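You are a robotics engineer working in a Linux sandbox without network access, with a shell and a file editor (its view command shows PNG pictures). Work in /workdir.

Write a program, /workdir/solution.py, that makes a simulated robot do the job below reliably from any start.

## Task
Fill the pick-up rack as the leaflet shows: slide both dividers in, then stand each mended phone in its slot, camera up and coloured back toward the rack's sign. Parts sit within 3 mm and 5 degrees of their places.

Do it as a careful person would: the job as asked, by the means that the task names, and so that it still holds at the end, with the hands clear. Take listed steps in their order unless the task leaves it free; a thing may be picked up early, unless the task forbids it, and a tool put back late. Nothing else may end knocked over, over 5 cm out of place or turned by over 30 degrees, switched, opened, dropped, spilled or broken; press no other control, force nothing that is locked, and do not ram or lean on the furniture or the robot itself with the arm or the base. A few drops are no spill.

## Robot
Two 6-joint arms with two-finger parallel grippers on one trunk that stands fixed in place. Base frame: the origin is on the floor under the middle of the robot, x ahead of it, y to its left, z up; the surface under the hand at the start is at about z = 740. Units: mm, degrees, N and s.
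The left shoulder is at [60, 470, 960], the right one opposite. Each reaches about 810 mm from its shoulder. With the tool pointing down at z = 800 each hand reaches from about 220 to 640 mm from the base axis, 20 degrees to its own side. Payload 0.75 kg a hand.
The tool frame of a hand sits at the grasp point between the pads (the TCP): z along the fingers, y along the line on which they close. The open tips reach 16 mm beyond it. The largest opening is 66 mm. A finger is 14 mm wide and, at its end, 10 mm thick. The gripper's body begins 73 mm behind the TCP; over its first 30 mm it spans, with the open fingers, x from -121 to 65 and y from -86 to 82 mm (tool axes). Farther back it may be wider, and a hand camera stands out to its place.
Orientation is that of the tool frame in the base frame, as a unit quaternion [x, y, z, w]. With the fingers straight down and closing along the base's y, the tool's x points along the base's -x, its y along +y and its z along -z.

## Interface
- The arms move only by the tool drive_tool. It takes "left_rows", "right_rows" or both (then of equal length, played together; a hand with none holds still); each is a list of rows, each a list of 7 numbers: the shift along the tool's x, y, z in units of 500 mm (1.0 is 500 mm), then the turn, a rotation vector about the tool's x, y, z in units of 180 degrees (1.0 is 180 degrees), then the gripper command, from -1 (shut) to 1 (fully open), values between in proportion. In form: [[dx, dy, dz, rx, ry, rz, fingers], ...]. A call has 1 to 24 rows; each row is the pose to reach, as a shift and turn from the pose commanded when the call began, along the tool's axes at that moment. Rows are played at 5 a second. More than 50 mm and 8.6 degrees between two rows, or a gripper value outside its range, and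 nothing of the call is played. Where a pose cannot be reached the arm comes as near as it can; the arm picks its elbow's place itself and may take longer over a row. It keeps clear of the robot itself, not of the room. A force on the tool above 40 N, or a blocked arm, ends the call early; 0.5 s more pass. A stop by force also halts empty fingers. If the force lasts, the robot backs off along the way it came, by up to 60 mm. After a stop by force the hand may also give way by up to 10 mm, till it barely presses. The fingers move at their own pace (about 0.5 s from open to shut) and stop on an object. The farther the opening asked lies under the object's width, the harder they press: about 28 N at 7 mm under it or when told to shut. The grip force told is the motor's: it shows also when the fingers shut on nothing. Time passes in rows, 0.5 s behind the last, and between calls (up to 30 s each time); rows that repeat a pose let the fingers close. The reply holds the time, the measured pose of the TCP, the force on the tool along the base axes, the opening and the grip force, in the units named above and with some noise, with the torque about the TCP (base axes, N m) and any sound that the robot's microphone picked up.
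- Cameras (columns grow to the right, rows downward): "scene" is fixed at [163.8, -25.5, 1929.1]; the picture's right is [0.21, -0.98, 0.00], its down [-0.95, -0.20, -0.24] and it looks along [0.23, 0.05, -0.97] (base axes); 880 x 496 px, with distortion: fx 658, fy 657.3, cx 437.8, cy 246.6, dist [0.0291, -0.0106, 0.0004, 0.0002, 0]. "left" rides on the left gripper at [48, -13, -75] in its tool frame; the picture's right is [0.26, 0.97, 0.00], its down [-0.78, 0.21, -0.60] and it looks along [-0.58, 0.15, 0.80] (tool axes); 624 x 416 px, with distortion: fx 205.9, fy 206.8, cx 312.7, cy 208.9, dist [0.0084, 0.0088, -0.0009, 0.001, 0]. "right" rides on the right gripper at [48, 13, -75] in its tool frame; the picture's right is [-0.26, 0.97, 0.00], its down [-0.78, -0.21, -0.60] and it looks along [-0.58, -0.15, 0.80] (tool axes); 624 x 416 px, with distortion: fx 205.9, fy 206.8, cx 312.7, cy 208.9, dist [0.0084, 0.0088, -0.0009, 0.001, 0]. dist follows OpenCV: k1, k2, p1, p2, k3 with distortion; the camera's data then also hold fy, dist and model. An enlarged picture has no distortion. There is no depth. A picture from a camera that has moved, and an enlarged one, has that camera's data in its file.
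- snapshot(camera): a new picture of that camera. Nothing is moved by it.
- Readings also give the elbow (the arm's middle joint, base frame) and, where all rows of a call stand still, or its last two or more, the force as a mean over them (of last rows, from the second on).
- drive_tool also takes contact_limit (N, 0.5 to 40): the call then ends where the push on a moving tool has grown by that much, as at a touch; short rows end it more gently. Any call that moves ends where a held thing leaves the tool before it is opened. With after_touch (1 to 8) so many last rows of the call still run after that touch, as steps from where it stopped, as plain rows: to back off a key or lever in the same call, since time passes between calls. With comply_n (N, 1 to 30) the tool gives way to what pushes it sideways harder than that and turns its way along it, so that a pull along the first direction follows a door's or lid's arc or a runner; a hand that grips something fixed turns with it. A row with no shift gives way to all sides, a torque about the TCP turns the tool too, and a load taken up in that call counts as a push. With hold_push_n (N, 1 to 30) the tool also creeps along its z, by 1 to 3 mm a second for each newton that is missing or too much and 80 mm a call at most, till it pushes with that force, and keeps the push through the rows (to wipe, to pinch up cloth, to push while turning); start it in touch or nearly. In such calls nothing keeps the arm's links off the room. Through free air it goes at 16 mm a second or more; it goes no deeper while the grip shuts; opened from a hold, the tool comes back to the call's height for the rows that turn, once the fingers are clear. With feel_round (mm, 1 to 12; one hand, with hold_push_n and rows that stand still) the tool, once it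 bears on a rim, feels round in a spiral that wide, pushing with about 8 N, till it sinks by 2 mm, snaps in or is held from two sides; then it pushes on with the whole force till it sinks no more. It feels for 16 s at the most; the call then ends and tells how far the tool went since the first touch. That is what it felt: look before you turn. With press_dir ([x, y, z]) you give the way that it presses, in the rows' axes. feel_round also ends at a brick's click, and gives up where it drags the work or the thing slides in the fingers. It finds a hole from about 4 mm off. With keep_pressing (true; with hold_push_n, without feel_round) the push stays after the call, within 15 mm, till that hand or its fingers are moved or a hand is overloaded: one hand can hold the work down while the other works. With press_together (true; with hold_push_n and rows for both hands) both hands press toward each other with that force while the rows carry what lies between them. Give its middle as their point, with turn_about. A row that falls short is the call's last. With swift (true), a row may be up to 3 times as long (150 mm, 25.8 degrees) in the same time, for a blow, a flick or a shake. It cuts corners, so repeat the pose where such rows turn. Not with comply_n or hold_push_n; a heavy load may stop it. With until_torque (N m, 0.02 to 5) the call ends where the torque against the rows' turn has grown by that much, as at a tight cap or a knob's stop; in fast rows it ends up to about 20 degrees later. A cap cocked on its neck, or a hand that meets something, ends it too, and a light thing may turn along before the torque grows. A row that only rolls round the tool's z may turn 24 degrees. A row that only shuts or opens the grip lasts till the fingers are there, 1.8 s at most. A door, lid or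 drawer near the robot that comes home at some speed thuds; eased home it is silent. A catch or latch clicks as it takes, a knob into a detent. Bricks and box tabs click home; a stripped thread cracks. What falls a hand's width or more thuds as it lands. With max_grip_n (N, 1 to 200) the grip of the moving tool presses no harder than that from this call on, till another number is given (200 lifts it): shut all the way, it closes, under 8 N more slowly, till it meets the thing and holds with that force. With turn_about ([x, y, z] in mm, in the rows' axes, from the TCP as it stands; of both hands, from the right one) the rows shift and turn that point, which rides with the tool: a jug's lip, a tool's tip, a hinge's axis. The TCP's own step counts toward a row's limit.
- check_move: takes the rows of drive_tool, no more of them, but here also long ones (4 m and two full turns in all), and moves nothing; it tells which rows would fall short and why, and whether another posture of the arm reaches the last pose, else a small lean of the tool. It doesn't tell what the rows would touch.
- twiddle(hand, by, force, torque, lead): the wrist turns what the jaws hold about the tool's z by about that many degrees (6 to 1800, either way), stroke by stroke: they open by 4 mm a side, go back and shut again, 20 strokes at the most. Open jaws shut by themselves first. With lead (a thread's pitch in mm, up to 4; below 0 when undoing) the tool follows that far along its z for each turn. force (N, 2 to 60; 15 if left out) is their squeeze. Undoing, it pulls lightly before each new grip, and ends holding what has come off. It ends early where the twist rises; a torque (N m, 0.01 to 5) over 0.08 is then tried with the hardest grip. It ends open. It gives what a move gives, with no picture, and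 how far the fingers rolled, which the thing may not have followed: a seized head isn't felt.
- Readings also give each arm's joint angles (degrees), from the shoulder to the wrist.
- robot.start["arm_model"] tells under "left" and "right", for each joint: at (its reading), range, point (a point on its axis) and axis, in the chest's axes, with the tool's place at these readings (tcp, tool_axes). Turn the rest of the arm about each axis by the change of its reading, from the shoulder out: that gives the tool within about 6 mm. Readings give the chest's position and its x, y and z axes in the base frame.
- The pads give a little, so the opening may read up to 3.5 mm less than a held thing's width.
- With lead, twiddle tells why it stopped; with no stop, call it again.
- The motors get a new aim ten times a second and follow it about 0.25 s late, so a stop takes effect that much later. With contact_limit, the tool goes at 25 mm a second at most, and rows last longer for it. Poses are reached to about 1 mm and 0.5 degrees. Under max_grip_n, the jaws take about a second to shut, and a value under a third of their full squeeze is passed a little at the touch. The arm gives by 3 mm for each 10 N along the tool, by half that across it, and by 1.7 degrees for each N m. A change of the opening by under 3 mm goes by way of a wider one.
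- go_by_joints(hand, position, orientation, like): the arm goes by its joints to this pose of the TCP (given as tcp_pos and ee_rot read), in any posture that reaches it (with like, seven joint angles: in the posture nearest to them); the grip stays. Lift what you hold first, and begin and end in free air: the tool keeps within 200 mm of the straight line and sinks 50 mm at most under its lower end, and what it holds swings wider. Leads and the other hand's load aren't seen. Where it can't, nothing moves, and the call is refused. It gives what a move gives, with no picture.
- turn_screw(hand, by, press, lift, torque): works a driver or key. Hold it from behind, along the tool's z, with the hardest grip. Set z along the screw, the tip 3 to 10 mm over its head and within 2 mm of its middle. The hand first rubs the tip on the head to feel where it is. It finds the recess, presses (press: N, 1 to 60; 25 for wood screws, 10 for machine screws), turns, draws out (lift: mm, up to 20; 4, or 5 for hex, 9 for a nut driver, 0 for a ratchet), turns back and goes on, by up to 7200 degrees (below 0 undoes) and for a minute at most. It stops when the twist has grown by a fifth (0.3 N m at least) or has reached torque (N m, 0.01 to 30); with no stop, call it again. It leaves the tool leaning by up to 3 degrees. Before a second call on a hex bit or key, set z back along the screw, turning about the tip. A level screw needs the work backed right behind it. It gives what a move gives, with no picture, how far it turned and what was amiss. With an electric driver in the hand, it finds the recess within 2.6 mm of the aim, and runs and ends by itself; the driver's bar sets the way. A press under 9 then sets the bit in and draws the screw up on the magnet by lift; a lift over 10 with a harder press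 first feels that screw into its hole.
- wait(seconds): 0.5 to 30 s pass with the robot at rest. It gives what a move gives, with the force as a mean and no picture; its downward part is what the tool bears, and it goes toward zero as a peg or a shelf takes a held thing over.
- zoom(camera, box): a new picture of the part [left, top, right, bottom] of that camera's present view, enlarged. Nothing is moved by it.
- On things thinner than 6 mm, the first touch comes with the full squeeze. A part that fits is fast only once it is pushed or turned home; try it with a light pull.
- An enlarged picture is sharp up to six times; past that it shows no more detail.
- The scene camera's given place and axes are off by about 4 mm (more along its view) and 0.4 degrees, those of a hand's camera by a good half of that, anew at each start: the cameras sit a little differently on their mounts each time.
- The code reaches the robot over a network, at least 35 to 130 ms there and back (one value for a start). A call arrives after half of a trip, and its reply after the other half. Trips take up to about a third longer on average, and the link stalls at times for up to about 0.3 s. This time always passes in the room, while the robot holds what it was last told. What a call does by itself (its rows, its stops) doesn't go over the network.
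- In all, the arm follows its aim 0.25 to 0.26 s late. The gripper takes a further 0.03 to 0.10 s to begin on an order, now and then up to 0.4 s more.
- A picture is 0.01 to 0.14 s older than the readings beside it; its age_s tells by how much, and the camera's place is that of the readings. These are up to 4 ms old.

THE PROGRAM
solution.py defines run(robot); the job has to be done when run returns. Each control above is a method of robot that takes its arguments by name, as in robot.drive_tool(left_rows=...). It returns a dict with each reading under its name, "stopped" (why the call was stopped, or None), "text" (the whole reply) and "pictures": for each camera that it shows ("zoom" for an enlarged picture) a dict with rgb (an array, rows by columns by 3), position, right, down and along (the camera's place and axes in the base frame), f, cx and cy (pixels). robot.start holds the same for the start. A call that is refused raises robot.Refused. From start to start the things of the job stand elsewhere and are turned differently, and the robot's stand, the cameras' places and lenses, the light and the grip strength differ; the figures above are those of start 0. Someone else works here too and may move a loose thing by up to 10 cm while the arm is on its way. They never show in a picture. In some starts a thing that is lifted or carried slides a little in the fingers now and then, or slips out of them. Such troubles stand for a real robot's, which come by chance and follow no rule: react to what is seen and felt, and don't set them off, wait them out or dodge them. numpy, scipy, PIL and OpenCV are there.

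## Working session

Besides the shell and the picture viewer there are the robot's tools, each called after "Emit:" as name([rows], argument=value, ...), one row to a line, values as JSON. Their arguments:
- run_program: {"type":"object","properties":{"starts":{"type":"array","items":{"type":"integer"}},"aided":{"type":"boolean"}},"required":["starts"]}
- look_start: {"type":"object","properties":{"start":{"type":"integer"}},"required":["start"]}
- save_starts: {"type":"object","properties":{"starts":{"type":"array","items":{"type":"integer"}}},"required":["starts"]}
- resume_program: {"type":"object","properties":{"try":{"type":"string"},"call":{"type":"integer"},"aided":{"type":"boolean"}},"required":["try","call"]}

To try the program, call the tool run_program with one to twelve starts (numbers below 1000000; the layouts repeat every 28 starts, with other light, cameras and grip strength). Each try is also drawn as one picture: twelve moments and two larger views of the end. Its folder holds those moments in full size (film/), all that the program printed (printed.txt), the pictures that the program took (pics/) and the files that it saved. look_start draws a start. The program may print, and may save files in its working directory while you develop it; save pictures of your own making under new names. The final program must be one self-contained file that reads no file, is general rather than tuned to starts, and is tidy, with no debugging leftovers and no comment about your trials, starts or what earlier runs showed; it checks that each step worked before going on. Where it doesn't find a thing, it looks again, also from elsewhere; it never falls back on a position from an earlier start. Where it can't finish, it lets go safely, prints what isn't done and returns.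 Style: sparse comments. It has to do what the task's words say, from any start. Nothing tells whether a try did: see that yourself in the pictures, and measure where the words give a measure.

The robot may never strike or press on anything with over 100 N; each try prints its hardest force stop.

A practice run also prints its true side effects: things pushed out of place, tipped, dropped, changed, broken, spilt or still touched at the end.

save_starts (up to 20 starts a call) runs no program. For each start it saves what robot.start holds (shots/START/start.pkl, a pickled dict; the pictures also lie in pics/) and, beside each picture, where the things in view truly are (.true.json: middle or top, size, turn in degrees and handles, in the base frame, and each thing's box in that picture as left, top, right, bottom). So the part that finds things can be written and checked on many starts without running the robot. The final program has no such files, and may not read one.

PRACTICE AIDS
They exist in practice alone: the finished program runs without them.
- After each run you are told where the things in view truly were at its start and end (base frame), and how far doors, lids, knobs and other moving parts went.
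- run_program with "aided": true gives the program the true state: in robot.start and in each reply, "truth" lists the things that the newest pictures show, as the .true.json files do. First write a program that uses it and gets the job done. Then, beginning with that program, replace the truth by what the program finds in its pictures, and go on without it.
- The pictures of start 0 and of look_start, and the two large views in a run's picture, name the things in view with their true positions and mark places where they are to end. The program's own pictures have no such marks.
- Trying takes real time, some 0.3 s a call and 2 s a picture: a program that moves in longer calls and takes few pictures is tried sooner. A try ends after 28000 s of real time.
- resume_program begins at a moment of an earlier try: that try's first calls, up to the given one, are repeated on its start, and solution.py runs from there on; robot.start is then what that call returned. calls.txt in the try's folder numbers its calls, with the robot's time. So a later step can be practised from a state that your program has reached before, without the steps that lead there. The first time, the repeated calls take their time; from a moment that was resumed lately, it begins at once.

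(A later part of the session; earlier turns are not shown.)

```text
truly, at the end (base frame, mm): pick-up rack middle [519.0, -256.0, 788.0], turned -64.0 degrees; rack divider middle [537.0, -294.0, 800.0], turned -64.0 degrees; rack divider middle [500.0, -219.0, 800.0], turned -64.0 degrees; white mended phone middle [516.0, -164.0, 846.0], turned -64.0 degrees; blue mended phone middle [554.0, -239.0, 846.0], turned -64.0 degrees; orange mended phone middle [592.0, -313.0, 846.0], turned -64.0 degrees; green mended phone middle [481.0, -182.0, 828.0], turned -64.0 degrees; pink mended phone middle [517.0, -256.0, 828.0], turned -64.0 degrees; black mended phone middle [555.0, -332.0, 828.0], turned -64.0 degrees; red mended phone middle [445.0, -198.0, 810.0], turned -64.0 degrees; yellow mended phone middle [482.0, -272.0, 810.0], turned -63.0 degrees; purple mended phone middle [520.0, -348.0, 810.0], turned -64.0 degrees; mailer right front ear middle [317.0, 705.0, 741.0], turned to -0.0 degrees (shut 90.0, open 0.0); mailer right outer wall middle [405.0, 694.0, 741.0], turned to -0.0 degrees (shut 90.0, open 0.0); mailer right wall top middle [405.0, 658.0, 741.0], turned to 0.0 degrees (shut 90.0, open 0.0); mailer front wall middle [316.0, 825.0, 741.0], turned to 0.0 degrees (shut 90.0, open 0.0)
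truly, parts that move: mailer right front ear turns from 90 (shut) to 0 (open) degrees: -0 at the start, -0 to -0 on the way, -0 at the end; mailer right outer wall turns from 90 (shut) to 0 (open) degrees: -0 at the start, -0 to -0 on the way, -0 at the end; mailer right wall top turns from 90 (shut) to 0 (open) degrees: 0 at the start, 0 to 0 on the way, 0 at the end; mailer right inner wall turns from 90 (shut) to 0 (open) degrees: 0 at the start, 0 to 0 on the way, 0 at the end; mailer front wall turns from 90 (shut) to 0 (open) degrees: 0 at the start, 0 to 0 on the way, 0 at the end
The rack is filled.
calls 621 real 1970 sim 981.2

start 2802: the program ran to its end; ended at 1145 s after 752 calls; force stops 0; side effects: none; picture: runs/033_start2802/film.png
truly, at the start (base frame, mm): pick-up rack middle [407.0, -388.0, 788.0], turned -33.0 degrees; rack divider middle [338.0, -192.0, 796.0], turned -93.0 degrees; rack divider middle [336.0, -232.0, 796.0], turned -93.0 degrees; white mended phone middle [370.0, 115.0, 755.0], turned -88.0 degrees; blue mended phone middle [576.0, 93.0, 755.0], turned 78.0 degrees; orange mended phone middle [370.0, -65.0, 755.0], turned -89.0 degrees; green mended phone middle [597.0, -68.0, 755.0], turned 53.0 degrees; pink mended phone middle [348.0, 227.0, 755.0], turned -170.0 degrees; black mended phone middle [682.0, 216.0, 750.0], turned -88.0 degrees; red mended phone middle [332.0, 21.0, 755.0], turned -86.0 degrees; yellow mended phone middle [517.0, -173.0, 755.0], turned -110.0 degrees; purple mended phone middle [631.0, -375.0, 744.0], turned 14.0 degrees; short phone mat middle [370.0, 70.0, 745.0], turned -90.0 degrees; long phone mat middle [561.0, 4.0, 745.0], turned -99.0 degrees; divider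 stand middle [337.0, -214.0, 752.0], turned -93.0 degrees; charger middle [328.0, 334.0, 750.0], turned -94.0 degrees
truly, at the end (base frame, mm): pick-up rack middle [409.0, -387.0, 788.0], turned -32.0 degrees; rack divider middle [374.0, -365.0, 800.0], turned -32.0 degrees; rack divider middle [445.0, -410.0, 800.0], turned -32.0 degrees; white mended phone middle [359.0, -309.0, 846.0], turned -31.0 degrees; blue mended phone middle [429.0, -353.0, 846.0], turned -32.0 degrees; orange mended phone middle [501.0, -397.0, 846.0], turned -32.0 degrees; green mended phone middle [338.0, -341.0, 828.0], turned -32.0 degrees; pink mended phone middle [409.0, -387.0, 828.0], turned -32.0 degrees; black mended phone middle [480.0, -430.0, 828.0], turned -32.0 degrees; red mended phone middle [317.0, -376.0, 810.0], turned -32.0 degrees; yellow mended phone middle [388.0, -422.0, 810.0], turned -32.0 degrees; purple mended phone middle [460.0, -466.0, 810.0], turned -32.0 degrees; mailer front wall middle [316.0, 725.0, 741.0], turned to 0.0 degrees (shut 90.0, open 0.0); mailer right front ear middle [317.0, 605.0, 741.0], turned to -0.0 degrees (shut 90.0, open 0.0); mailer middle [405.0, 725.0, 741.0], turned -90.0 degrees; mailer left outer wall middle [405.0, 856.0, 741.0], turned to -0.0 degrees (shut 90.0, open 0.0)
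truly, parts that move: mailer right inner wall turns from 90 (shut) to 0 (open) degrees: 0 at the start, 0 to 0 on the way, 0 at the end; mailer right wall top turns from 90 (shut) to 0 (open) degrees: 0 at the start, 0 to 0 on the way, 0 at the end; mailer front wall turns from 90 (shut) to 0 (open) degrees: 0 at the start, 0 to 0 on the way, 0 at the end; mailer right front ear turns from 90 (shut) to 0 (open) degrees: -0 at the start, -0 to -0 on the way, -0 at the end; mailer left outer wall turns from 90 (shut) to 0 (open) degrees: -0 at the start, -0 to -0 on the way, -0 at the end; mailer left front ear turns from 90 (shut) to 0 (open) degrees: -0 at the start, -0 to -0 on the way, -0 at the end; mailer right outer wall turns from 90 (shut) to 0 (open) degrees: -0 at the start, -0 to -0 on the way, -0 at the end; mailer right lid wing turns from 90 (shut) to 0 (open) degrees: 0 at the start, 0 to 0 on the way, 0 at the end
Trying again: the orange phone has left the right hand.
Trying again: the purple phone is not where it was.
The rack is filled.
calls 752 real 2149 sim 1144.7

start 2803: the program ran to its end; ended at 969 s after 632 calls; force stops 0; side effects: none; picture: runs/033_start2803/film.png
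truly, at the start (base frame, mm): pick-up rack middle [513.0, -281.0, 788.0], turned 171.0 degrees; rack divider middle [332.0, -85.0, 796.0], turned -113.0 degrees; rack divider middle [317.0, -122.0, 796.0], turned -113.0 degrees; white mended phone middle [349.0, 253.0, 755.0], turned -87.0 degrees; blue mended phone middle [532.0, 265.0, 755.0], turned 87.0 degrees; orange mended phone middle [352.0, 73.0, 755.0], turned -88.0 degrees; green mended phone middle [582.0, 81.0, 755.0], turned -102.0 degrees; pink mended phone middle [333.0, 366.0, 754.0], turned 148.0 degrees; black mended phone middle [503.0, 414.0, 746.0], turned -90.0 degrees; red mended phone middle [350.0, 163.0, 755.0], turned 92.0 degrees; yellow mended phone middle [532.0, 175.0, 755.0], turned -92.0 degrees; purple mended phone middle [486.0, -115.0, 744.0], turned -21.0 degrees; divider stand middle [324.0, -105.0, 752.0], turned -113.0 degrees; short phone mat middle [349.0, 208.0, 745.0], turned -89.0 degrees; long phone mat middle [532.0, 175.0, 745.0], turned -90.0 degrees
truly, at the end (base frame, mm): pick-up rack middle [513.0, -281.0, 788.0], turned 171.0 degrees; rack divider middle [471.0, -274.0, 800.0], turned 171.0 degrees; rack divider middle [554.0, -287.0, 800.0], turned 171.0 degrees; white mended phone middle [588.0, -334.0, 846.0], turned 171.0 degrees; blue mended phone middle [506.0, -319.0, 846.0], turned 171.0 degrees; orange mended phone middle [424.0, -307.0, 846.0], turned 171.0 degrees; green mended phone middle [595.0, -293.0, 828.0], turned 170.0 degrees; pink mended phone middle [513.0, -282.0, 828.0], turned 171.0 degrees; black mended phone middle [430.0, -266.0, 828.0], turned 171.0 degrees; red mended phone middle [602.0, -255.0, 810.0], turned 171.0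 degrees; yellow mended phone middle [521.0, -241.0, 810.0], turned 171.0 degrees; purple mended phone middle [436.0, -229.0, 810.0], turned 171.0 degrees; mailer right front ear middle [317.0, 755.0, 741.0], turned to -0.0 degrees (shut 90.0, open 0.0); mailer right wall top middle [405.0, 708.0, 741.0], turned to 0.0 degrees (shut 90.0, open 0.0); mailer right inner wall middle [405.0, 673.0, 741.0], turned to 0.0 degrees (shut 90.0, open 0.0); mailer right outer wall middle [405.0, 744.0, 741.0], turned to -0.0 degrees (shut 90.0, open 0.0)
truly, parts that move: mailer right front ear turns from 90 (shut) to 0 (open) degrees: -0 at the start, -0 to -0 on the way, -0 at the end; mailer right wall top turns from 90 (shut) to 0 (open) degrees: 0 at the start, 0 to 0 on the way, 0 at the end; mailer right inner wall turns from 90 (shut) to 0 (open) degrees: 0 at the start, 0 to 0 on the way, 0 at the end; mailer right outer wall turns from 90 (shut) to 0 (open) degrees: -0 at the start, -0 to -0 on the way, -0 at the end
Trying again: the fingers do not get round the black phone.
The rack is filled.
calls 632 real 2000 sim 969.1

start 2804: the program ran to its end; ended at 1157 s after 745 calls; force stops 0; side effects: none; picture: runs/033_start2804/film.png
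truly, at the start (base frame, mm): pick-up rack middle [542.0, -399.0, 788.0], turned 24.0 degrees; rack divider middle [408.0, -107.0, 796.0], turned -113.0 degrees; rack divider middle [392.0, -144.0, 796.0], turned -113.0 degrees; white mended phone middle [368.0, 161.0, 755.0], turned -71.0 degrees; blue mended phone middle [626.0, 123.0, 755.0], turned 85.0 degrees; orange mended phone middle [321.0, -305.0, 744.0], turned 15.0 degrees; green mended phone middle [619.0, -56.0, 755.0], turned -94.0 degrees; pink mended phone middle [341.0, 247.0, 755.0], turned -71.0 degrees; black mended phone middle [708.0, 237.0, 751.0], turned -80.0 degrees; red mended phone middle [395.0, 75.0, 755.0], turned 108.0 degrees; yellow mended phone middle [623.0, 33.0, 755.0], turned -94.0 degrees; purple mended phone middle [582.0, -166.0, 754.0], turned -96.0 degrees; mailer right outer wall middle [405.0, 594.0, 741.0], turned to -0.0 degrees (shut 90.0, open 0.0); mailer right front ear middle [317.0, 605.0, 741.0], turned to -0.0 degrees (shut 90.0, open 0.0); mailer middle [405.0, 725.0, 741.0], turned -90.0 degrees; mailer right wall top middle [405.0, 558.0, 741.0], turned to 0.0 degrees (shut 90.0, open 0.0)
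truly, at the end (base frame, mm): pick-up rack middle [542.0, -399.0, 788.0], turned 24.0 degrees; rack divider middle [504.0, -416.0, 800.0], turned 24.0 degrees; rack divider middle [581.0, -382.0, 800.0], turned 24.0 degrees; white mended phone middle [449.0, -397.0, 846.0], turned 24.0 degrees; blue mended phone middle [525.0, -361.0, 846.0], turned 24.0 degrees; orange mended phone middle [601.0, -330.0, 846.0], turned 24.0 degrees; green mended phone middle [465.0, -433.0, 828.0], turned 24.0 degrees; pink mended phone middle [541.0, -398.0, 828.0], turned 24.0 degrees; black mended phone middle [618.0, -363.0, 828.0], turned 24.0 degrees; red mended phone middle [483.0, -471.0, 810.0], turned 24.0 degrees; yellow mended phone middle [559.0, -437.0, 810.0], turned 24.0 degrees; purple mended phone middle [633.0, -403.0, 810.0], turned 23.0 degrees; mailer left front ear middle [317.0, 845.0, 741.0], turned to -0.0 degrees (shut 90.0, open 0.0); mailer front wall middle [316.0, 725.0, 741.0], turned to 0.0 degrees (shut 90.0, open 0.0); mailer right front ear middle [317.0, 605.0, 741.0], turned to -0.0 degrees (shut 90.0, open 0.0)
truly, parts that move: mailer right outer wall turns from 90 (shut) to 0 (open) degrees: -0 at the start, -0 to -0 on the way, -0 at the end; mailer right front ear turns from 90 (shut) to 0 (open) degrees: -0 at the start, -0 to -0 on the way, -0 at the end; mailer right wall top turns from 90 (shut) to 0 (open) degrees: 0 at the start, 0 to 0 on the way, 0 at the end; mailer front wall turns from 90 (shut) to 0 (open) degrees: 0 at the start, 0 to 0 on the way, 0 at the end; mailer left front ear turns from 90 (shut) to 0 (open) degrees: -0 at the start, -0 to -0 on the way, -0 at the end; mailer right back ear turns from 90 (shut)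 to 0 (open) degrees: 0 at the start, 0 to 0 on the way, 0 at the end; mailer right inner wall turns from 90 (shut) to 0 (open) degrees: 0 at the start, 0 to 0 on the way, 0 at the end; mailer left outer wall turns from 90 (shut) to 0 (open) degrees: -0 at the start, -0 to -0 on the way, -0 at the end
The rack is filled.
calls 745 real 2164 sim 1157.4

start 2805: the program ran to its end; ended at 862 s after 587 calls; force stops 0; side effects: none; picture: runs/033_start2805/film.png
truly, at the start (base frame, mm): pick-up rack middle [471.0, -333.0, 788.0], turned -56.0 degrees; rack divider middle [351.0, -79.0, 796.0], turned -115.0 degrees; rack divider middle [334.0, -116.0, 796.0], turned -115.0 degrees; white mended phone middle [351.0, 183.0, 755.0], turned -88.0 degrees; blue mended phone middle [513.0, 184.0, 755.0], turned 87.0 degrees; orange mended phone middle [351.0, 3.0, 755.0], turned -89.0 degrees; green mended phone middle [513.0, 4.0, 755.0], turned -92.0 degrees; pink mended phone middle [330.0, 287.0, 755.0], turned 93.0 degrees; black mended phone middle [472.0, 270.0, 755.0], turned 88.0 degrees; red mended phone middle [351.0, 93.0, 755.0], turned 91.0 degrees; yellow mended phone middle [513.0, 94.0, 755.0], turned -92.0 degrees; purple mended phone middle [514.0, -86.0, 755.0], turned -88.0 degrees; short phone mat middle [351.0, 138.0, 745.0], turned -90.0 degrees; divider stand middle [342.0, -99.0, 752.0], turned -115.0 degrees; long phone mat middle [513.0, 94.0, 745.0], turned -90.0 degrees; charger middle [328.0, 384.0, 750.0], turned -94.0 degrees
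truly, at the end (base frame, mm): pick-up rack middle [474.0, -331.0, 788.0], turned -57.0 degrees; rack divider middle [451.0, -296.0, 800.0], turned -57.0 degrees; rack divider middle [496.0, -365.0, 800.0], turned -57.0 degrees; white mended phone middle [461.0, -239.0, 846.0], turned -57.0 degrees; blue mended phone middle [507.0, -309.0, 846.0], turned -57.0 degrees; orange mended phone middle [554.0, -380.0, 846.0], turned -57.0 degrees; green mended phone middle [428.0, -260.0, 828.0], turned -57.0 degrees; pink mended phone middle [475.0, -331.0, 828.0], turned -57.0 degrees; black mended phone middle [518.0, -402.0, 828.0], turned -57.0 degrees; red mended phone middle [395.0, -281.0, 810.0], turned -58.0 degrees; yellow mended phone middle [440.0, -353.0, 810.0], turned -57.0 degrees; purple mended phone middle [485.0, -422.0, 810.0], turned -57.0 degrees; mailer right front ear middle [317.0, 655.0, 741.0], turned to -0.0 degrees (shut 90.0, open 0.0); mailer front wall middle [316.0, 775.0, 741.0], turned to 0.0 degrees (shut 90.0, open 0.0); mailer right outer wall middle [405.0, 644.0, 741.0], turned to -0.0 degrees (shut 90.0, open 0.0); mailer middle [405.0, 775.0, 741.0], turned -90.0 degrees
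truly, parts that move: mailer right front ear turns from 90 (shut) to 0 (open) degrees: -0 at the start, -0 to -0 on the way, -0 at the end; mailer front wall turns from 90 (shut) to 0 (open) degrees: 0 at the start, 0 to 0 on the way, 0 at the end; mailer right outer wall turns from 90 (shut) to 0 (open) degrees: -0 at the start, -0 to -0 on the way, -0 at the end
The rack is filled.
calls 587 real 1904 sim 861.7

start 2806: the program ran to its end; ended at 1068 s after 694 calls; force stops 0; side effects: none; picture: runs/033_start2806/film.png
truly, at the start (base frame, mm): pick-up rack middle [593.0, -415.0, 788.0], turned -92.0 degrees; rack divider middle [380.0, -166.0, 796.0], turned -86.0 degrees; rack divider middle [384.0, -206.0, 796.0], turned -86.0 degrees; white mended phone middle [364.0, 85.0, 755.0], turned -83.0 degrees; blue mended phone middle [578.0, 52.0, 755.0], turned -95.0 degrees; orange mended phone middle [379.0, -95.0, 755.0], turned -84.0 degrees; green mended phone middle [551.0, -135.0, 755.0], turned -104.0 degrees; pink mended phone middle [356.0, 174.0, 755.0], turned -83.0 degrees; black mended phone middle [640.0, 148.0, 754.0], turned 105.0 degrees; red mended phone middle [317.0, -12.0, 754.0], turned -85.0 degrees; yellow mended phone middle [570.0, -47.0, 755.0], turned -104.0 degrees; purple mended phone middle [373.0, -462.0, 744.0], turned 100.0 degrees; mailer right outer wall middle [405.0, 544.0, 741.0], turned to -0.0 degrees (shut 90.0, open 0.0); mailer middle [405.0, 675.0, 741.0], turned -90.0 degrees; mailer right front ear middle [317.0, 555.0, 741.0], turned to -0.0 degrees (shut 90.0, open 0.0); mailer right wall top middle [405.0, 508.0, 741.0], turned to 0.0 degrees (shut 90.0, open 0.0)
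truly, at the end (base frame, mm): pick-up rack middle [586.0, -408.0, 788.0], turned -101.0 degrees; rack divider middle [594.0, -367.0, 800.0], turned -101.0 degrees; rack divider middle [578.0, -449.0, 800.0], turned -101.0 degrees; white mended phone middle [642.0, -334.0, 846.0], turned -101.0 degrees; blue mended phone middle [624.0, -417.0, 846.0], turned -101.0 degrees; orange mended phone middle [608.0, -497.0, 846.0], turned -101.0 degrees; green mended phone middle [604.0, -327.0, 828.0], turned -101.0 degrees; pink mended phone middle [584.0, -409.0, 828.0], turned -101.0 degrees; black mended phone middle [569.0, -488.0, 828.0], turned -101.0 degrees; red mended phone middle [564.0, -318.0, 810.0], turned -101.0 degrees; yellow mended phone middle [547.0, -399.0, 810.0], turned -102.0 degrees; purple mended phone middle [531.0, -482.0, 810.0], turned -102.0 degrees; mailer front wall middle [316.0, 675.0, 741.0], turned to 0.0 degrees (shut 90.0, open 0.0); mailer left front ear middle [317.0, 795.0, 741.0], turned to -0.0 degrees (shut 90.0, open 0.0); mailer middle [405.0, 675.0, 741.0], turned -90.0 degrees; mailer right front ear middle [317.0, 555.0, 741.0], turned to -0.0 degrees (shut 90.0, open 0.0)
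truly, parts that move: mailer right outer wall turns from 90 (shut) to 0 (open) degrees: -0 at the start, -0 to -0 on the way, -0 at the end; mailer right front ear turns from 90 (shut) to 0 (open) degrees: -0 at the start, -0 to -0 on the way, -0 at the end; mailer right wall top turns from 90 (shut) to 0 (open) degrees: 0 at the start, 0 to 0 on the way, 0 at the end; mailer front wall turns from 90 (shut) to 0 (open) degrees: 0 at the start, 0 to 0 on the way, 0 at the end; mailer left front ear turns from 90 (shut) to 0 (open) degrees: -0 at the start, -0 to -0 on the way, -0 at the end; mailer right lid wing turns from 90 (shut) to 0 (open) degrees: 0 at the start, 0 to 0 on the way, 0 at the end; mailer right back ear turns from 90 (shut) to 0 (open) degrees: 0 at the start, 0 to 0 on the way, 0 at the end
Trying again: the rack is not where it was.
The rack is filled.
calls 694 real 2114 sim 1067.4

start 2807: the program ran to its end; ended at 909 s after 576 calls; force stops 0; side effects: none; picture: runs/033_start2807/film.png
truly, at the start (base frame, mm): pick-up rack middle [530.0, -202.0, 788.0], turned -5.0 degrees; rack divider middle [333.0, -33.0, 796.0], turned -102.0 degrees; rack divider middle [325.0, -72.0, 796.0], turned -102.0 degrees; white mended phone middle [361.0, 217.0, 755.0], turned -91.0 degrees; blue mended phone middle [617.0, 212.0, 751.0], turned -85.0 degrees; orange mended phone middle [352.0, 37.0, 755.0], turned -92.0 degrees; green mended phone middle [530.0, 25.0, 755.0], turned -91.0 degrees; pink mended phone middle [356.0, 327.0, 755.0], turned 109.0 degrees; black mended phone middle [526.0, 295.0, 755.0], turned 88.0 degrees; red mended phone middle [357.0, 127.0, 755.0], turned 88.0 degrees; yellow mended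 phone middle [528.0, 115.0, 755.0], turned -91.0 degrees; purple mended phone middle [549.0, -54.0, 755.0], turned 92.0 degrees; short phone mat middle [359.0, 172.0, 745.0], turned -93.0 degrees; divider stand middle [329.0, -54.0, 752.0], turned -102.0 degrees; long phone mat middle [528.0, 115.0, 745.0], turned -89.0 degrees; charger middle [328.0, 434.0, 750.0], turned -94.0 degrees
truly, at the end (base frame, mm): pick-up rack middle [530.0, -202.0, 788.0], turned -5.0 degrees; rack divider middle [489.0, -198.0, 800.0], turned -5.0 degrees; rack divider middle [572.0, -206.0, 800.0], turned -5.0 degrees; white mended phone middle [450.0, -155.0, 846.0], turned -5.0 degrees; blue mended phone middle [534.0, -162.0, 846.0], turned -5.0 degrees; orange mended phone middle [616.0, -170.0, 846.0], turned -5.0 degrees; green mended phone middle [447.0, -194.0, 828.0], turned -5.0 degrees; pink mended phone middle [531.0, -204.0, 828.0], turned -5.0 degrees; black mended phone middle [612.0, -209.0, 828.0], turned -5.0 degrees; red mended phone middle [443.0, -235.0, 810.0], turned -5.0 degrees; yellow mended phone middle [527.0, -243.0, 810.0], turned -5.0 degrees; purple mended phone middle [609.0, -250.0, 810.0], turned -5.0 degrees; mailer right front ear middle [317.0, 705.0, 741.0], turned to -0.0 degrees (shut 90.0, open 0.0); mailer right outer wall middle [405.0, 694.0, 741.0], turned to -0.0 degrees (shut 90.0, open 0.0); mailer front wall middle [316.0, 825.0, 741.0], turned to 0.0 degrees (shut 90.0, open 0.0); mailer right wall top middle [405.0, 658.0, 741.0], turned to 0.0 degrees (shut 90.0, open 0.0)
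truly, parts that move: mailer right front ear turns from 90 (shut) to 0 (open) degrees: -0 at the start, -0 to -0 on the way, -0 at the end; mailer right outer wall turns from 90 (shut) to 0 (open) degrees: -0 at the start, -0 to -0 on the way, -0 at the end; mailer right wall top turns from 90 (shut) to 0 (open) degrees: 0 at the start, 0 to 0 on the way, 0 at the end; mailer front wall turns from 90 (shut) to 0 (open) degrees: 0 at the start, 0 to 0 on the way, 0 at the end; mailer right inner wall turns from 90 (shut) to 0 (open) degrees: 0 at the start, 0 to 0 on the way, 0 at the end
The rack is filled.
calls 576 real 1833 sim 908.9

start 2808: the program ran to its end; ended at 1175 s after 818 calls; force stops 0; side effects: none; picture: runs/033_start2808/film.png
truly, at the start (base frame, mm): pick-up rack middle [591.0, -259.0, 788.0], turned 59.0 degrees; rack divider middle [370.0, -54.0, 796.0], turned -88.0 degrees; rack divider middle [372.0, -94.0, 796.0], turned -88.0 degrees; white mended phone middle [378.0, 198.0, 755.0], turned -88.0 degrees; blue mended phone middle [543.0, 223.0, 755.0], turned 83.0 degrees; orange mended phone middle [378.0, 18.0, 755.0], turned -89.0 degrees; green mended phone middle [532.0, 43.0, 755.0], turned -96.0 degrees; pink mended phone middle [352.0, 322.0, 752.0], turned 99.0 degrees; black mended phone middle [563.0, 343.0, 752.0], turned 77.0 degrees; red mended phone middle [338.0, -241.0, 744.0], turned -83.0 degrees; yellow mended phone middle [537.0, 133.0, 755.0], turned -96.0 degrees; purple mended phone middle [526.0, -46.0, 755.0], turned -92.0 degrees; short phone mat middle [378.0, 153.0, 745.0], turned -90.0 degrees; divider stand middle [371.0, -75.0, 752.0], turned -88.0 degrees; long phone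 mat middle [537.0, 133.0, 745.0], turned -94.0 degrees; charger middle [328.0, 434.0, 750.0], turned -94.0 degrees
truly, at the end (base frame, mm): pick-up rack middle [565.0, -270.0, 788.0], turned 60.0 degrees; rack divider middle [544.0, -306.0, 800.0], turned 60.0 degrees; rack divider middle [585.0, -233.0, 800.0], turned 60.0 degrees; white mended phone middle [488.0, -322.0, 846.0], turned 61.0 degrees; blue mended phone middle [530.0, -249.0, 846.0], turned 60.0 degrees; orange mended phone middle [572.0, -179.0, 846.0], turned 60.0 degrees; green mended phone middle [522.0, -342.0, 828.0], turned 60.0 degrees; pink mended phone middle [564.0, -269.0, 828.0], turned 60.0 degrees; black mended phone middle [607.0, -196.0, 828.0], turned 60.0 degrees; red mended phone middle [559.0, -363.0, 810.0], turned 60.0 degrees; yellow mended phone middle [600.0, -288.0, 810.0], turned 60.0 degrees; purple mended phone middle [642.0, -219.0, 810.0], turned 60.0 degrees; mailer right front ear middle [317.0, 705.0, 741.0], turned to -0.0 degrees (shut 90.0, open 0.0); mailer right outer wall middle [405.0, 694.0, 741.0], turned to -0.0 degrees (shut 90.0, open 0.0); mailer front wall middle [316.0, 825.0, 741.0], turned to 0.0 degrees (shut 90.0, open 0.0); mailer right wall top middle [405.0, 658.0, 741.0], turned to 0.0 degrees (shut 90.0, open 0.0)
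truly, parts that move: mailer right front ear turns from 90 (shut) to 0 (open) degrees: -0 at the start, -0 to -0 on the way, -0 at the end; mailer right outer wall turns from 90 (shut) to 0 (open) degrees: -0 at the start, -0 to -0 on the way, -0 at the end; mailer front wall turns from 90 (shut) to 0 (open) degrees: 0 at the start, 0 to 0 on the way, 0 at the end; mailer right wall top turns from 90 (shut) to 0 (open) degrees: 0 at the start, 0 to 0 on the way, 0 at the end; mailer right inner wall turns from 90 (shut) to 0 (open) degrees: 0 at the start, 0 to 0 on the way, 0 at the end
Trying again: the fingers do not get round the black phone.
Trying again: the pink phone is not where it was.
Trying again: the green phone has left the left hand.
The rack is filled.
calls 818 real 2161 sim 1174.5

start 2809: the program ran to its end; ended at 10154 s after 5702 calls; force stops 6, the hardest at 48 N; side effects: none; picture: runs/033_start2809/film.png
truly, at the start (base frame, mm): pick-up rack middle [391.0, -397.0, 788.0], turned -41.0 degrees; rack divider middle [352.0, -160.0, 796.0], turned -78.0 degrees; rack divider middle [361.0, -199.0, 796.0], turned -78.0 degrees; white mended phone middle [370.0, 102.0, 755.0], turned -93.0 degrees; blue mended phone middle [562.0, 56.0, 755.0], turned 91.0 degrees; orange mended phone middle [365.0, -81.0, 755.0], turned -96.0 degrees; green mended phone middle [593.0, -136.0, 753.0], turned 144.0 degrees; pink mended phone middle [378.0, 192.0, 755.0], turned -93.0 degrees; black mended phone middle [607.0, 197.0, 750.0], turned 81.0 degrees; red mended phone middle [362.0, 12.0, 755.0], turned 86.0 degrees; yellow mended phone middle [538.0, -21.0, 755.0], turned -94.0 degrees; purple mended phone middle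 [618.0, -423.0, 744.0], turned 171.0 degrees; short phone mat middle [366.0, 57.0, 745.0], turned -95.0 degrees; divider stand middle [357.0, -181.0, 752.0], turned -78.0 degrees; long phone mat middle [538.0, -21.0, 745.0], turned -92.0 degrees; charger middle [328.0, 284.0, 750.0], turned -94.0 degrees
truly, at the end (base frame, mm): pick-up rack middle [350.0, -451.0, 788.0], turned -59.0 degrees; rack divider middle [328.0, -414.0, 800.0], turned -59.0 degrees; rack divider middle [371.0, -486.0, 800.0], turned -59.0 degrees; white mended phone middle [341.0, -358.0, 846.0], turned -60.0 degrees; blue mended phone middle [382.0, -426.0, 846.0], turned -60.0 degrees; orange mended phone middle [424.0, -493.0, 846.0], turned -59.0 degrees; green mended phone middle [309.0, -379.0, 828.0], turned -59.0 degrees; pink mended phone middle [351.0, -451.0, 828.0], turned -59.0 degrees; black mended phone middle [396.0, -523.0, 828.0], turned -59.0 degrees; red mended phone middle [274.0, -399.0, 810.0], turned -59.0 degrees; yellow mended phone middle [313.0, -475.0, 811.0], turned -59.0 degrees; purple mended phone middle [355.0, -547.0, 811.0], turned -59.0 degrees; mailer front wall middle [316.0, 675.0, 741.0], turned to 0.0 degrees (shut 90.0, open 0.0); mailer middle [405.0, 675.0, 741.0], turned -90.0 degrees; mailer right front ear middle [317.0, 555.0, 741.0], turned to -0.0 degrees (shut 90.0, open 0.0); mailer left outer wall middle [405.0, 806.0, 741.0], turned to -0.0 degrees (shut 90.0, open 0.0)
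truly, parts that move: mailer front wall turns from 90 (shut) to 0 (open) degrees: 0 at the start, 0 to 0 on the way, 0 at the end; mailer right front ear turns from 90 (shut) to 0 (open) degrees: -0 at the start, -0 to -0 on the way, -0 at the end; mailer left outer wall turns from 90 (shut) to 0 (open) degrees: -0 at the start, -0 to -0 on the way, -0 at the end; mailer right lid wing turns from 90 (shut) to 0 (open) degrees: 0 at the start, 0 to 0 on the way, 0 at the end; mailer right back ear turns from 90 (shut) to 0 (open) degrees: 0 at the start, 0 to 0 on the way, 0 at the end; mailer right outer wall turns from 90 (shut) to 0 (open) degrees: -0 at the start, -0 to -0 on the way, -0 at the end; mailer right inner wall turns from 90 (shut) to 0 (open) degrees: 0 at the start, 0 to 0 on the way, 0 at the end; mailer right wall top turns from 90 (shut) to 0 (open) degrees: 0 at the start, 0 to 0 on the way, 0 at the end
Leaving it for now: the red phone is not to be seen.
Trying again: no room to take the yellow phone again.
Trying again: no room to take the yellow phone again.
Trying again: no room to take the yellow phone again.
Trying again: no room to take the yellow phone again.
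Trying again: no room to take the yellow phone again.
Leaving it for now: no room to take the yellow phone again.
Trying again: the purple phone is not to be seen.
Trying again: the purple phone is not to be seen.
Trying again: the purple phone is not to be seen.
Trying again: the purple phone is not where it was.
Trying again: the purple phone is not where it was.
Leaving it for now: the purple phone is not where it was.
Not in place: blue phone, orange phone, black phone, red phone, yellow phone, purple phone.
calls 5702 real 16675 sim 10153.5
```

```bash
cd /workdir/dev; cat > endchk.py <<'E'
import numpy as np, re, sys
def check(line):
    it=re.findall(r'(pick-up rack|rack divider|\w+ mended phone) middle \[([^\]]*)\], turned (-?[\d.]+)',line)
    r=[i for i in it if i[0]=='pick-up rack'][0]; c=np.array(eval(r[1])); a0=float(r[2])
    L=(("white","blue","orange"),("green","pink","black"),("red","yellow","purple"))
    want={k+' mended phone':(x,y,z) for row,y,z in zip(L,(40,0,-40),(846,828,810)) for k,x in zip(row,(-83.4,0,83.4))}
    out=[]
    a=np.radians(a0); R=np.array([[np.cos(a),np.sin(a)],[-np.sin(a),np.cos(a)]])
    for n,p,y in it:
        if n=='pick-up rack': continue
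        p=np.array(eval(p)); q=np.r_[R@(p-c)[:2],p[2]]
        w=want.get(n) or (np.sign(q[0])*41.7,0,800)
        out.append((np.linalg.norm(q-w),n.split()[0],np.round(q-w,1),(float(y)-a0+180)%360-180))
    w=max(out,key=lambda o:o[0]); return 'n=%d worst %.1f mm %s %s; worst turn %.0f'%(len(out),w[0],w[1],w[2],max(abs(o[3]) for o in out))
for l in open(sys.argv[1]):
    if l.strip(): print(l.split(':')[0],check(l))
E
cat > r033.txt <<'E'
26: pick-up rack middle [575.0, -308.0, 788.0], turned -104.0 degrees; rack divider middle [585.0, -267.0, 800.0], turned -104.0 degrees; rack divider middle [565.0, -348.0, 800.0], turned -104.0 degrees; white mended phone middle [632.0, -238.0, 846.0], turned -104.0 degrees; blue mended phone middle [615.0, -319.0, 846.0], turned -104.0 degrees; orange mended phone middle [592.0, -398.0, 846.0], turned -104.0 degrees; green mended phone middle [594.0, -228.0, 828.0], turned -104.0 degrees; pink mended phone middle [574.0, -307.0, 828.0], turned -104.0 degrees; black mended phone middle [555.0, -388.0, 828.0], turned -104.0 degrees; red mended phone middle [556.0, -216.0, 810.0], turned -104.0 degrees; yellow mended phone middle [536.0, -299.0, 810.0], turned -104.0 degrees; purple mended phone middle [515.0, -380.0, 810.0], turned -104.0
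27: pick-up rack middle [565.0, -411.0, 788.0], turned -160.0 degrees; rack divider middle [525.0, -425.0, 800.0], turned -160.0 degrees; rack divider middle [605.0, -397.0, 800.0], turned -160.0 degrees; white mended phone middle [658.0, -423.0, 846.0], turned -161.0 degrees; blue mended phone middle [577.0, -450.0, 846.0], turned -161.0 degrees; orange mended phone middle [498.0, -477.0, 846.0], turned -161.0 degrees; green mended phone middle [643.0, -382.0, 828.0], turned -160.0 degrees; pink mended phone middle [564.0, -413.0, 828.0], turned -160.0 degrees; black mended phone middle [486.0, -440.0, 828.0], turned -160.0 degrees; red mended phone middle [631.0, -344.0, 810.0], turned -160.0 degrees; yellow mended phone middle [551.0, -373.0, 810.0], turned -160.0 degrees; purple mended phone middle [474.0, -402.0, 810.0], turned -160.0
2800: pick-up rack middle [536.0, -236.0, 788.0], turned 89.0 degrees; rack divider middle [536.0, -195.0, 800.0], turned 89.0 degrees; rack divider middle [534.0, -279.0, 800.0], turned 89.0 degrees; white mended phone middle [493.0, -317.0, 846.0], turned 89.0 degrees; blue mended phone middle [496.0, -236.0, 846.0], turned 89.0 degrees; orange mended phone middle [497.0, -152.0, 846.0], turned 88.0 degrees; green mended phone middle [535.0, -320.0, 828.0], turned 89.0 degrees; pink mended phone middle [534.0, -235.0, 828.0], turned 89.0 degrees; black mended phone middle [538.0, -151.0, 828.0], turned 89.0 degrees; red mended phone middle [573.0, -319.0, 810.0], turned 89.0 degrees; yellow mended phone middle [575.0, -237.0, 810.0], turned 89.0 degrees; purple mended phone middle [580.0, -154.0, 810.0], turned 89.0
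2801: pick-up rack middle [519.0, -256.0, 788.0], turned -64.0 degrees; rack divider middle [537.0, -294.0, 800.0], turned -64.0 degrees; rack divider middle [500.0, -219.0, 800.0], turned -64.0 degrees; white mended phone middle [516.0, -164.0, 846.0], turned -64.0 degrees; blue mended phone middle [554.0, -239.0, 846.0], turned -64.0 degrees; orange mended phone middle [592.0, -313.0, 846.0], turned -64.0 degrees; green mended phone middle [481.0, -182.0, 828.0], turned -64.0 degrees; pink mended phone middle [517.0, -256.0, 828.0], turned -64.0 degrees; black mended phone middle [555.0, -332.0, 828.0], turned -64.0 degrees; red mended phone middle [445.0, -198.0, 810.0], turned -64.0 degrees; yellow mended phone middle [482.0, -272.0, 810.0], turned -63.0 degrees; purple mended phone middle [520.0, -348.0, 810.0], turned -64.0
2802: pick-up rack middle [409.0, -387.0, 788.0], turned -32.0 degrees; rack divider middle [374.0, -365.0, 800.0], turned -32.0 degrees; rack divider middle [445.0, -410.0, 800.0], turned -32.0 degrees; white mended phone middle [359.0, -309.0, 846.0], turned -31.0 degrees; blue mended phone middle [429.0, -353.0, 846.0], turned -32.0 degrees; orange mended phone middle [501.0, -397.0, 846.0], turned -32.0 degrees; green mended phone middle [338.0, -341.0, 828.0], turned -32.0 degrees; pink mended phone middle [409.0, -387.0, 828.0], turned -32.0 degrees; black mended phone middle [480.0, -430.0, 828.0], turned -32.0 degrees; red mended phone middle [317.0, -376.0, 810.0], turned -32.0 degrees; yellow mended phone middle [388.0, -422.0, 810.0], turned -32.0 degrees; purple mended phone middle [460.0, -466.0, 810.0], turned -32.0
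2803: pick-up rack middle [513.0, -281.0, 788.0], turned 171.0 degrees; rack divider middle [471.0, -274.0, 800.0], turned 171.0 degrees; rack divider middle [554.0, -287.0, 800.0], turned 171.0 degrees; white mended phone middle [588.0, -334.0, 846.0], turned 171.0 degrees; blue mended phone middle [506.0, -319.0, 846.0], turned 171.0 degrees; orange mended phone middle [424.0, -307.0, 846.0], turned 171.0 degrees; green mended phone middle [595.0, -293.0, 828.0], turned 170.0 degrees; pink mended phone middle [513.0, -282.0, 828.0], turned 171.0 degrees; black mended phone middle [430.0, -266.0, 828.0], turned 171.0 degrees; red mended phone middle [602.0, -255.0, 810.0], turned 171.0 degrees; yellow mended phone middle [521.0, -241.0, 810.0], turned 171.0 degrees; purple mended phone middle [436.0, -229.0, 810.0], turned 171.0
2804: pick-up rack middle [542.0, -399.0, 788.0], turned 24.0 degrees; rack divider middle [504.0, -416.0, 800.0], turned 24.0 degrees; rack divider middle [581.0, -382.0, 800.0], turned 24.0 degrees; white mended phone middle [449.0, -397.0, 846.0], turned 24.0 degrees; blue mended phone middle [525.0, -361.0, 846.0], turned 24.0 degrees; orange mended phone middle [601.0, -330.0, 846.0], turned 24.0 degrees; green mended phone middle [465.0, -433.0, 828.0], turned 24.0 degrees; pink mended phone middle [541.0, -398.0, 828.0], turned 24.0 degrees; black mended phone middle [618.0, -363.0, 828.0], turned 24.0 degrees; red mended phone middle [483.0, -471.0, 810.0], turned 24.0 degrees; yellow mended phone middle [559.0, -437.0, 810.0], turned 24.0 degrees; purple mended phone middle [633.0, -403.0, 810.0], turned 23.0
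2805: pick-up rack middle [474.0, -331.0, 788.0], turned -57.0 degrees; rack divider middle [451.0, -296.0, 800.0], turned -57.0 degrees; rack divider middle [496.0, -365.0, 800.0], turned -57.0 degrees; white mended phone middle [461.0, -239.0, 846.0], turned -57.0 degrees; blue mended phone middle [507.0, -309.0, 846.0], turned -57.0 degrees; orange mended phone middle [554.0, -380.0, 846.0], turned -57.0 degrees; green mended phone middle [428.0, -260.0, 828.0], turned -57.0 degrees; pink mended phone middle [475.0, -331.0, 828.0], turned -57.0 degrees; black mended phone middle [518.0, -402.0, 828.0], turned -57.0 degrees; red mended phone middle [395.0, -281.0, 810.0], turned -58.0 degrees; yellow mended phone middle [440.0, -353.0, 810.0], turned -57.0 degrees; purple mended phone middle [485.0, -422.0, 810.0], turned -57.0
2806: pick-up rack middle [586.0, -408.0, 788.0], turned -101.0 degrees; rack divider middle [594.0, -367.0, 800.0], turned -101.0 degrees; rack divider middle [578.0, -449.0, 800.0], turned -101.0 degrees; white mended phone middle [642.0, -334.0, 846.0], turned -101.0 degrees; blue mended phone middle [624.0, -417.0, 846.0], turned -101.0 degrees; orange mended phone middle [608.0, -497.0, 846.0], turned -101.0 degrees; green mended phone middle [604.0, -327.0, 828.0], turned -101.0 degrees; pink mended phone middle [584.0, -409.0, 828.0], turned -101.0 degrees; black mended phone middle [569.0, -488.0, 828.0], turned -101.0 degrees; red mended phone middle [564.0, -318.0, 810.0], turned -101.0 degrees; yellow mended phone middle [547.0, -399.0, 810.0], turned -102.0 degrees; purple mended phone middle [531.0, -482.0, 810.0], turned -102.0
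2807: pick-up rack middle [530.0, -202.0, 788.0], turned -5.0 degrees; rack divider middle [489.0, -198.0, 800.0], turned -5.0 degrees; rack divider middle [572.0, -206.0, 800.0], turned -5.0 degrees; white mended phone middle [450.0, -155.0, 846.0], turned -5.0 degrees; blue mended phone middle [534.0, -162.0, 846.0], turned -5.0 degrees; orange mended phone middle [616.0, -170.0, 846.0], turned -5.0 degrees; green mended phone middle [447.0, -194.0, 828.0], turned -5.0 degrees; pink mended phone middle [531.0, -204.0, 828.0], turned -5.0 degrees; black mended phone middle [612.0, -209.0, 828.0], turned -5.0 degrees; red mended phone middle [443.0, -235.0, 810.0], turned -5.0 degrees; yellow mended phone middle [527.0, -243.0, 810.0], turned -5.0 degrees; purple mended phone middle [609.0, -250.0, 810.0], turned -5.0
2808: pick-up rack middle [565.0, -270.0, 788.0], turned 60.0 degrees; rack divider middle [544.0, -306.0, 800.0], turned 60.0 degrees; rack divider middle [585.0, -233.0, 800.0], turned 60.0 degrees; white mended phone middle [488.0, -322.0, 846.0], turned 61.0 degrees; blue mended phone middle [530.0, -249.0, 846.0], turned 60.0 degrees; orange mended phone middle [572.0, -179.0, 846.0], turned 60.0 degrees; green mended phone middle [522.0, -342.0, 828.0], turned 60.0 degrees; pink mended phone middle [564.0, -269.0, 828.0], turned 60.0 degrees; black mended phone middle [607.0, -196.0, 828.0], turned 60.0 degrees; red mended phone middle [559.0, -363.0, 810.0], turned 60.0 degrees; yellow mended phone middle [600.0, -288.0, 810.0], turned 60.0 degrees; purple mended phone middle [642.0, -219.0, 810.0], turned 60.0
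2809: pick-up rack middle [350.0, -451.0, 788.0], turned -59.0 degrees; rack divider middle [328.0, -414.0, 800.0], turned -59.0 degrees; rack divider middle [371.0, -486.0, 800.0], turned -59.0 degrees; white mended phone middle [341.0, -358.0, 846.0], turned -60.0 degrees; blue mended phone middle [382.0, -426.0, 846.0], turned -60.0 degrees; orange mended phone middle [424.0, -493.0, 846.0], turned -59.0 degrees; green mended phone middle [309.0, -379.0, 828.0], turned -59.0 degrees; pink mended phone middle [351.0, -451.0, 828.0], turned -59.0 degrees; black mended phone middle [396.0, -523.0, 828.0], turned -59.0 degrees; red mended phone middle [274.0, -399.0, 810.0], turned -59.0 degrees; yellow mended phone middle [313.0, -475.0, 811.0], turned -59.0 degrees; purple mended phone middle [355.0, -547.0, 811.0], turned -59.0
E
python3 endchk.py r033.txt; grep -n -E '^ > (fetch|drag|draw|put_back|straighten)|^[A-Z]|STOPPED|MOVED' ../runs/033_start2809/dbg.txt | cut -c1-150 | head -70; wc -l ../runs/033_start2809/dbg.txt
```

```text
26 n=11 worst 2.3 mm white [ 1.7 -1.6  0. ]; worst turn 0
27 n=11 worst 3.1 mm white [0.1 3.1 0. ]; worst turn 1
2800 n=11 worst 2.6 mm purple [-0.6 -2.6  0. ]; worst turn 1
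2801 n=11 worst 2.4 mm white [-0.6 -2.4  0. ]; worst turn 1
2802 n=11 worst 1.8 mm green [-1.2  1.4  0. ]; worst turn 1
2803 n=11 worst 2.1 mm black [ 0.9 -1.8  0. ]; worst turn 1
2804 n=11 worst 2.1 mm black [0.7 2.  0. ]; worst turn 1
2805 n=11 worst 1.8 mm red [-1.6  1.   0. ]; worst turn 1
2806 n=11 worst 2.3 mm green [0.5 2.2 0. ]; worst turn 1
2807 n=11 worst 2.2 mm pink [ 1.2 -1.9  0. ]; worst turn 0
2808 n=11 worst 2.0 mm yellow [1.9 0.7 0. ]; worst turn 1
2809 n=11 worst 9.5 mm orange [-9.3  1.8  0. ]; worst turn 1
77: > draw_rack_near 73 t 82.8
166: > draw_rack_near 139 t 196.7
448: > draw_rack_near 331 t 520.0
726: > draw_rack_near 484 t 772.5
982:Trying again: the red phone has left the left hand.
984:  STOPPED 618 stopped in row 1 (left hand): the held thing left the tool; the commanded pose is now the measured one
985:Trying again: the left arm was stopped on its way.
1130:Trying again: the rack is not where it was.
1150:Trying again: the rack is not where it was.
1170:Trying again: the rack is not where it was.
1190:Leaving it for now: the rack is not where it was.
1192: > draw_rack_near 749 t 1249.0
1198:Trying again: the rack is not where it was.
1218:Trying again: the rack is not where it was.
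1238:Trying again: the rack is not where it was.
1258:Trying again: the rack is not where it was.
1276:Trying again: the rack is not where it was.
1296:Leaving it for now: the rack is not where it was.
1298: > draw_rack_near 818 t 1441.2
1304:Trying again: the rack is not where it was.
1324:Trying again: the rack is not where it was.
1344:Trying again: the rack is not where it was.
1364:Trying again: the rack is not where it was.
1384:Trying again: the rack is not where it was.
1404:Leaving it for now: the rack is not where it was.
1406: > draw_rack_near 888 t 1619.6
1412:Trying again: the rack is not where it was.
1520:  STOPPED 917 stopped in row 4 (right hand): the force on the tool passed its limit at 40 N (the readings are from after the stop); the commanded
1521:  STOPPED 919 stopped in row 6 (right hand): the force on the tool passed its limit at 40 N (the readings are from after the stop); the commanded
1522:  STOPPED 921 stopped in row 7 (right hand): the force on the tool passed its limit at 40 N (the readings are from after the stop); the commanded
1523:  STOPPED 923 stopped in row 7 (right hand): the force on the tool passed its limit at 40 N (the readings are from after the stop); the commanded
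1528:Trying again: the rack is not where it was.
1676:Trying again: the red phone does not stand in its slot.
1704:Trying again: the rack is not where it was.
1812:Trying again: the rack is not where it was.
1880:Leaving it for now: the rack is not where it was.
1882: > draw_rack_near 1022 t 1997.4
1888:Trying again: the rack is not where it was.
2036:Trying again: the red phone does not stand in its slot.
2081:Trying again: no way to take the red phone to its place.
2134:Trying again: no way to take the red phone to its place.
2183:Trying again: the red phone is not to be seen.
2229:Leaving it for now: no way to take the red phone to its place.
2285:Trying again: the rack is not where it was.
2311:Trying again: the rack is not where it was.
2416:Trying again: the rack is not where it was.
2481:Trying again: the rack is not where it was.
2499:Trying again: the rack is not where it was.
2551:  STOPPED 1290 stopped in row 4 (right hand): the force on the tool passed its limit at 40 N (the readings are from after the stop); the commande
2604:Leaving it for now: the rack is not where it was.
2660:Trying again: the rack is not where it was.
2678:Trying again: the rack is not where it was.
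2698:Trying again: the rack is not where it was.
2718:Trying again: the rack is not where it was.
2787:Trying again: the rack is not where it was.
2851:Leaving it for now: the rack is not where it was.
2853: > draw_rack_near 1414 t 2915.9
2888:Trying again: no way to take the red phone to its place.
2941:Trying again: the red phone is not to be seen.
2984:Trying again: the red phone is not to be seen.
3028:Trying again: no way to take the red phone to its place.
3077:Trying again: no way to take the red phone to its place.
3124:Leaving it for now: the red phone is not to be seen.
3180:Trying again: the rack is not where it was.
3200:Trying again: the rack is not where it was.
3268:Trying again: the rack is not where it was.
3373:Trying again: the rack is not where it was.
3393:Trying again: the rack is not where it was.
3413:Leaving it for now: the rack is not where it was.
3535:Trying again: the purple phone does not stand in its slot.
11305 ../runs/033_start2809/dbg.txt
```

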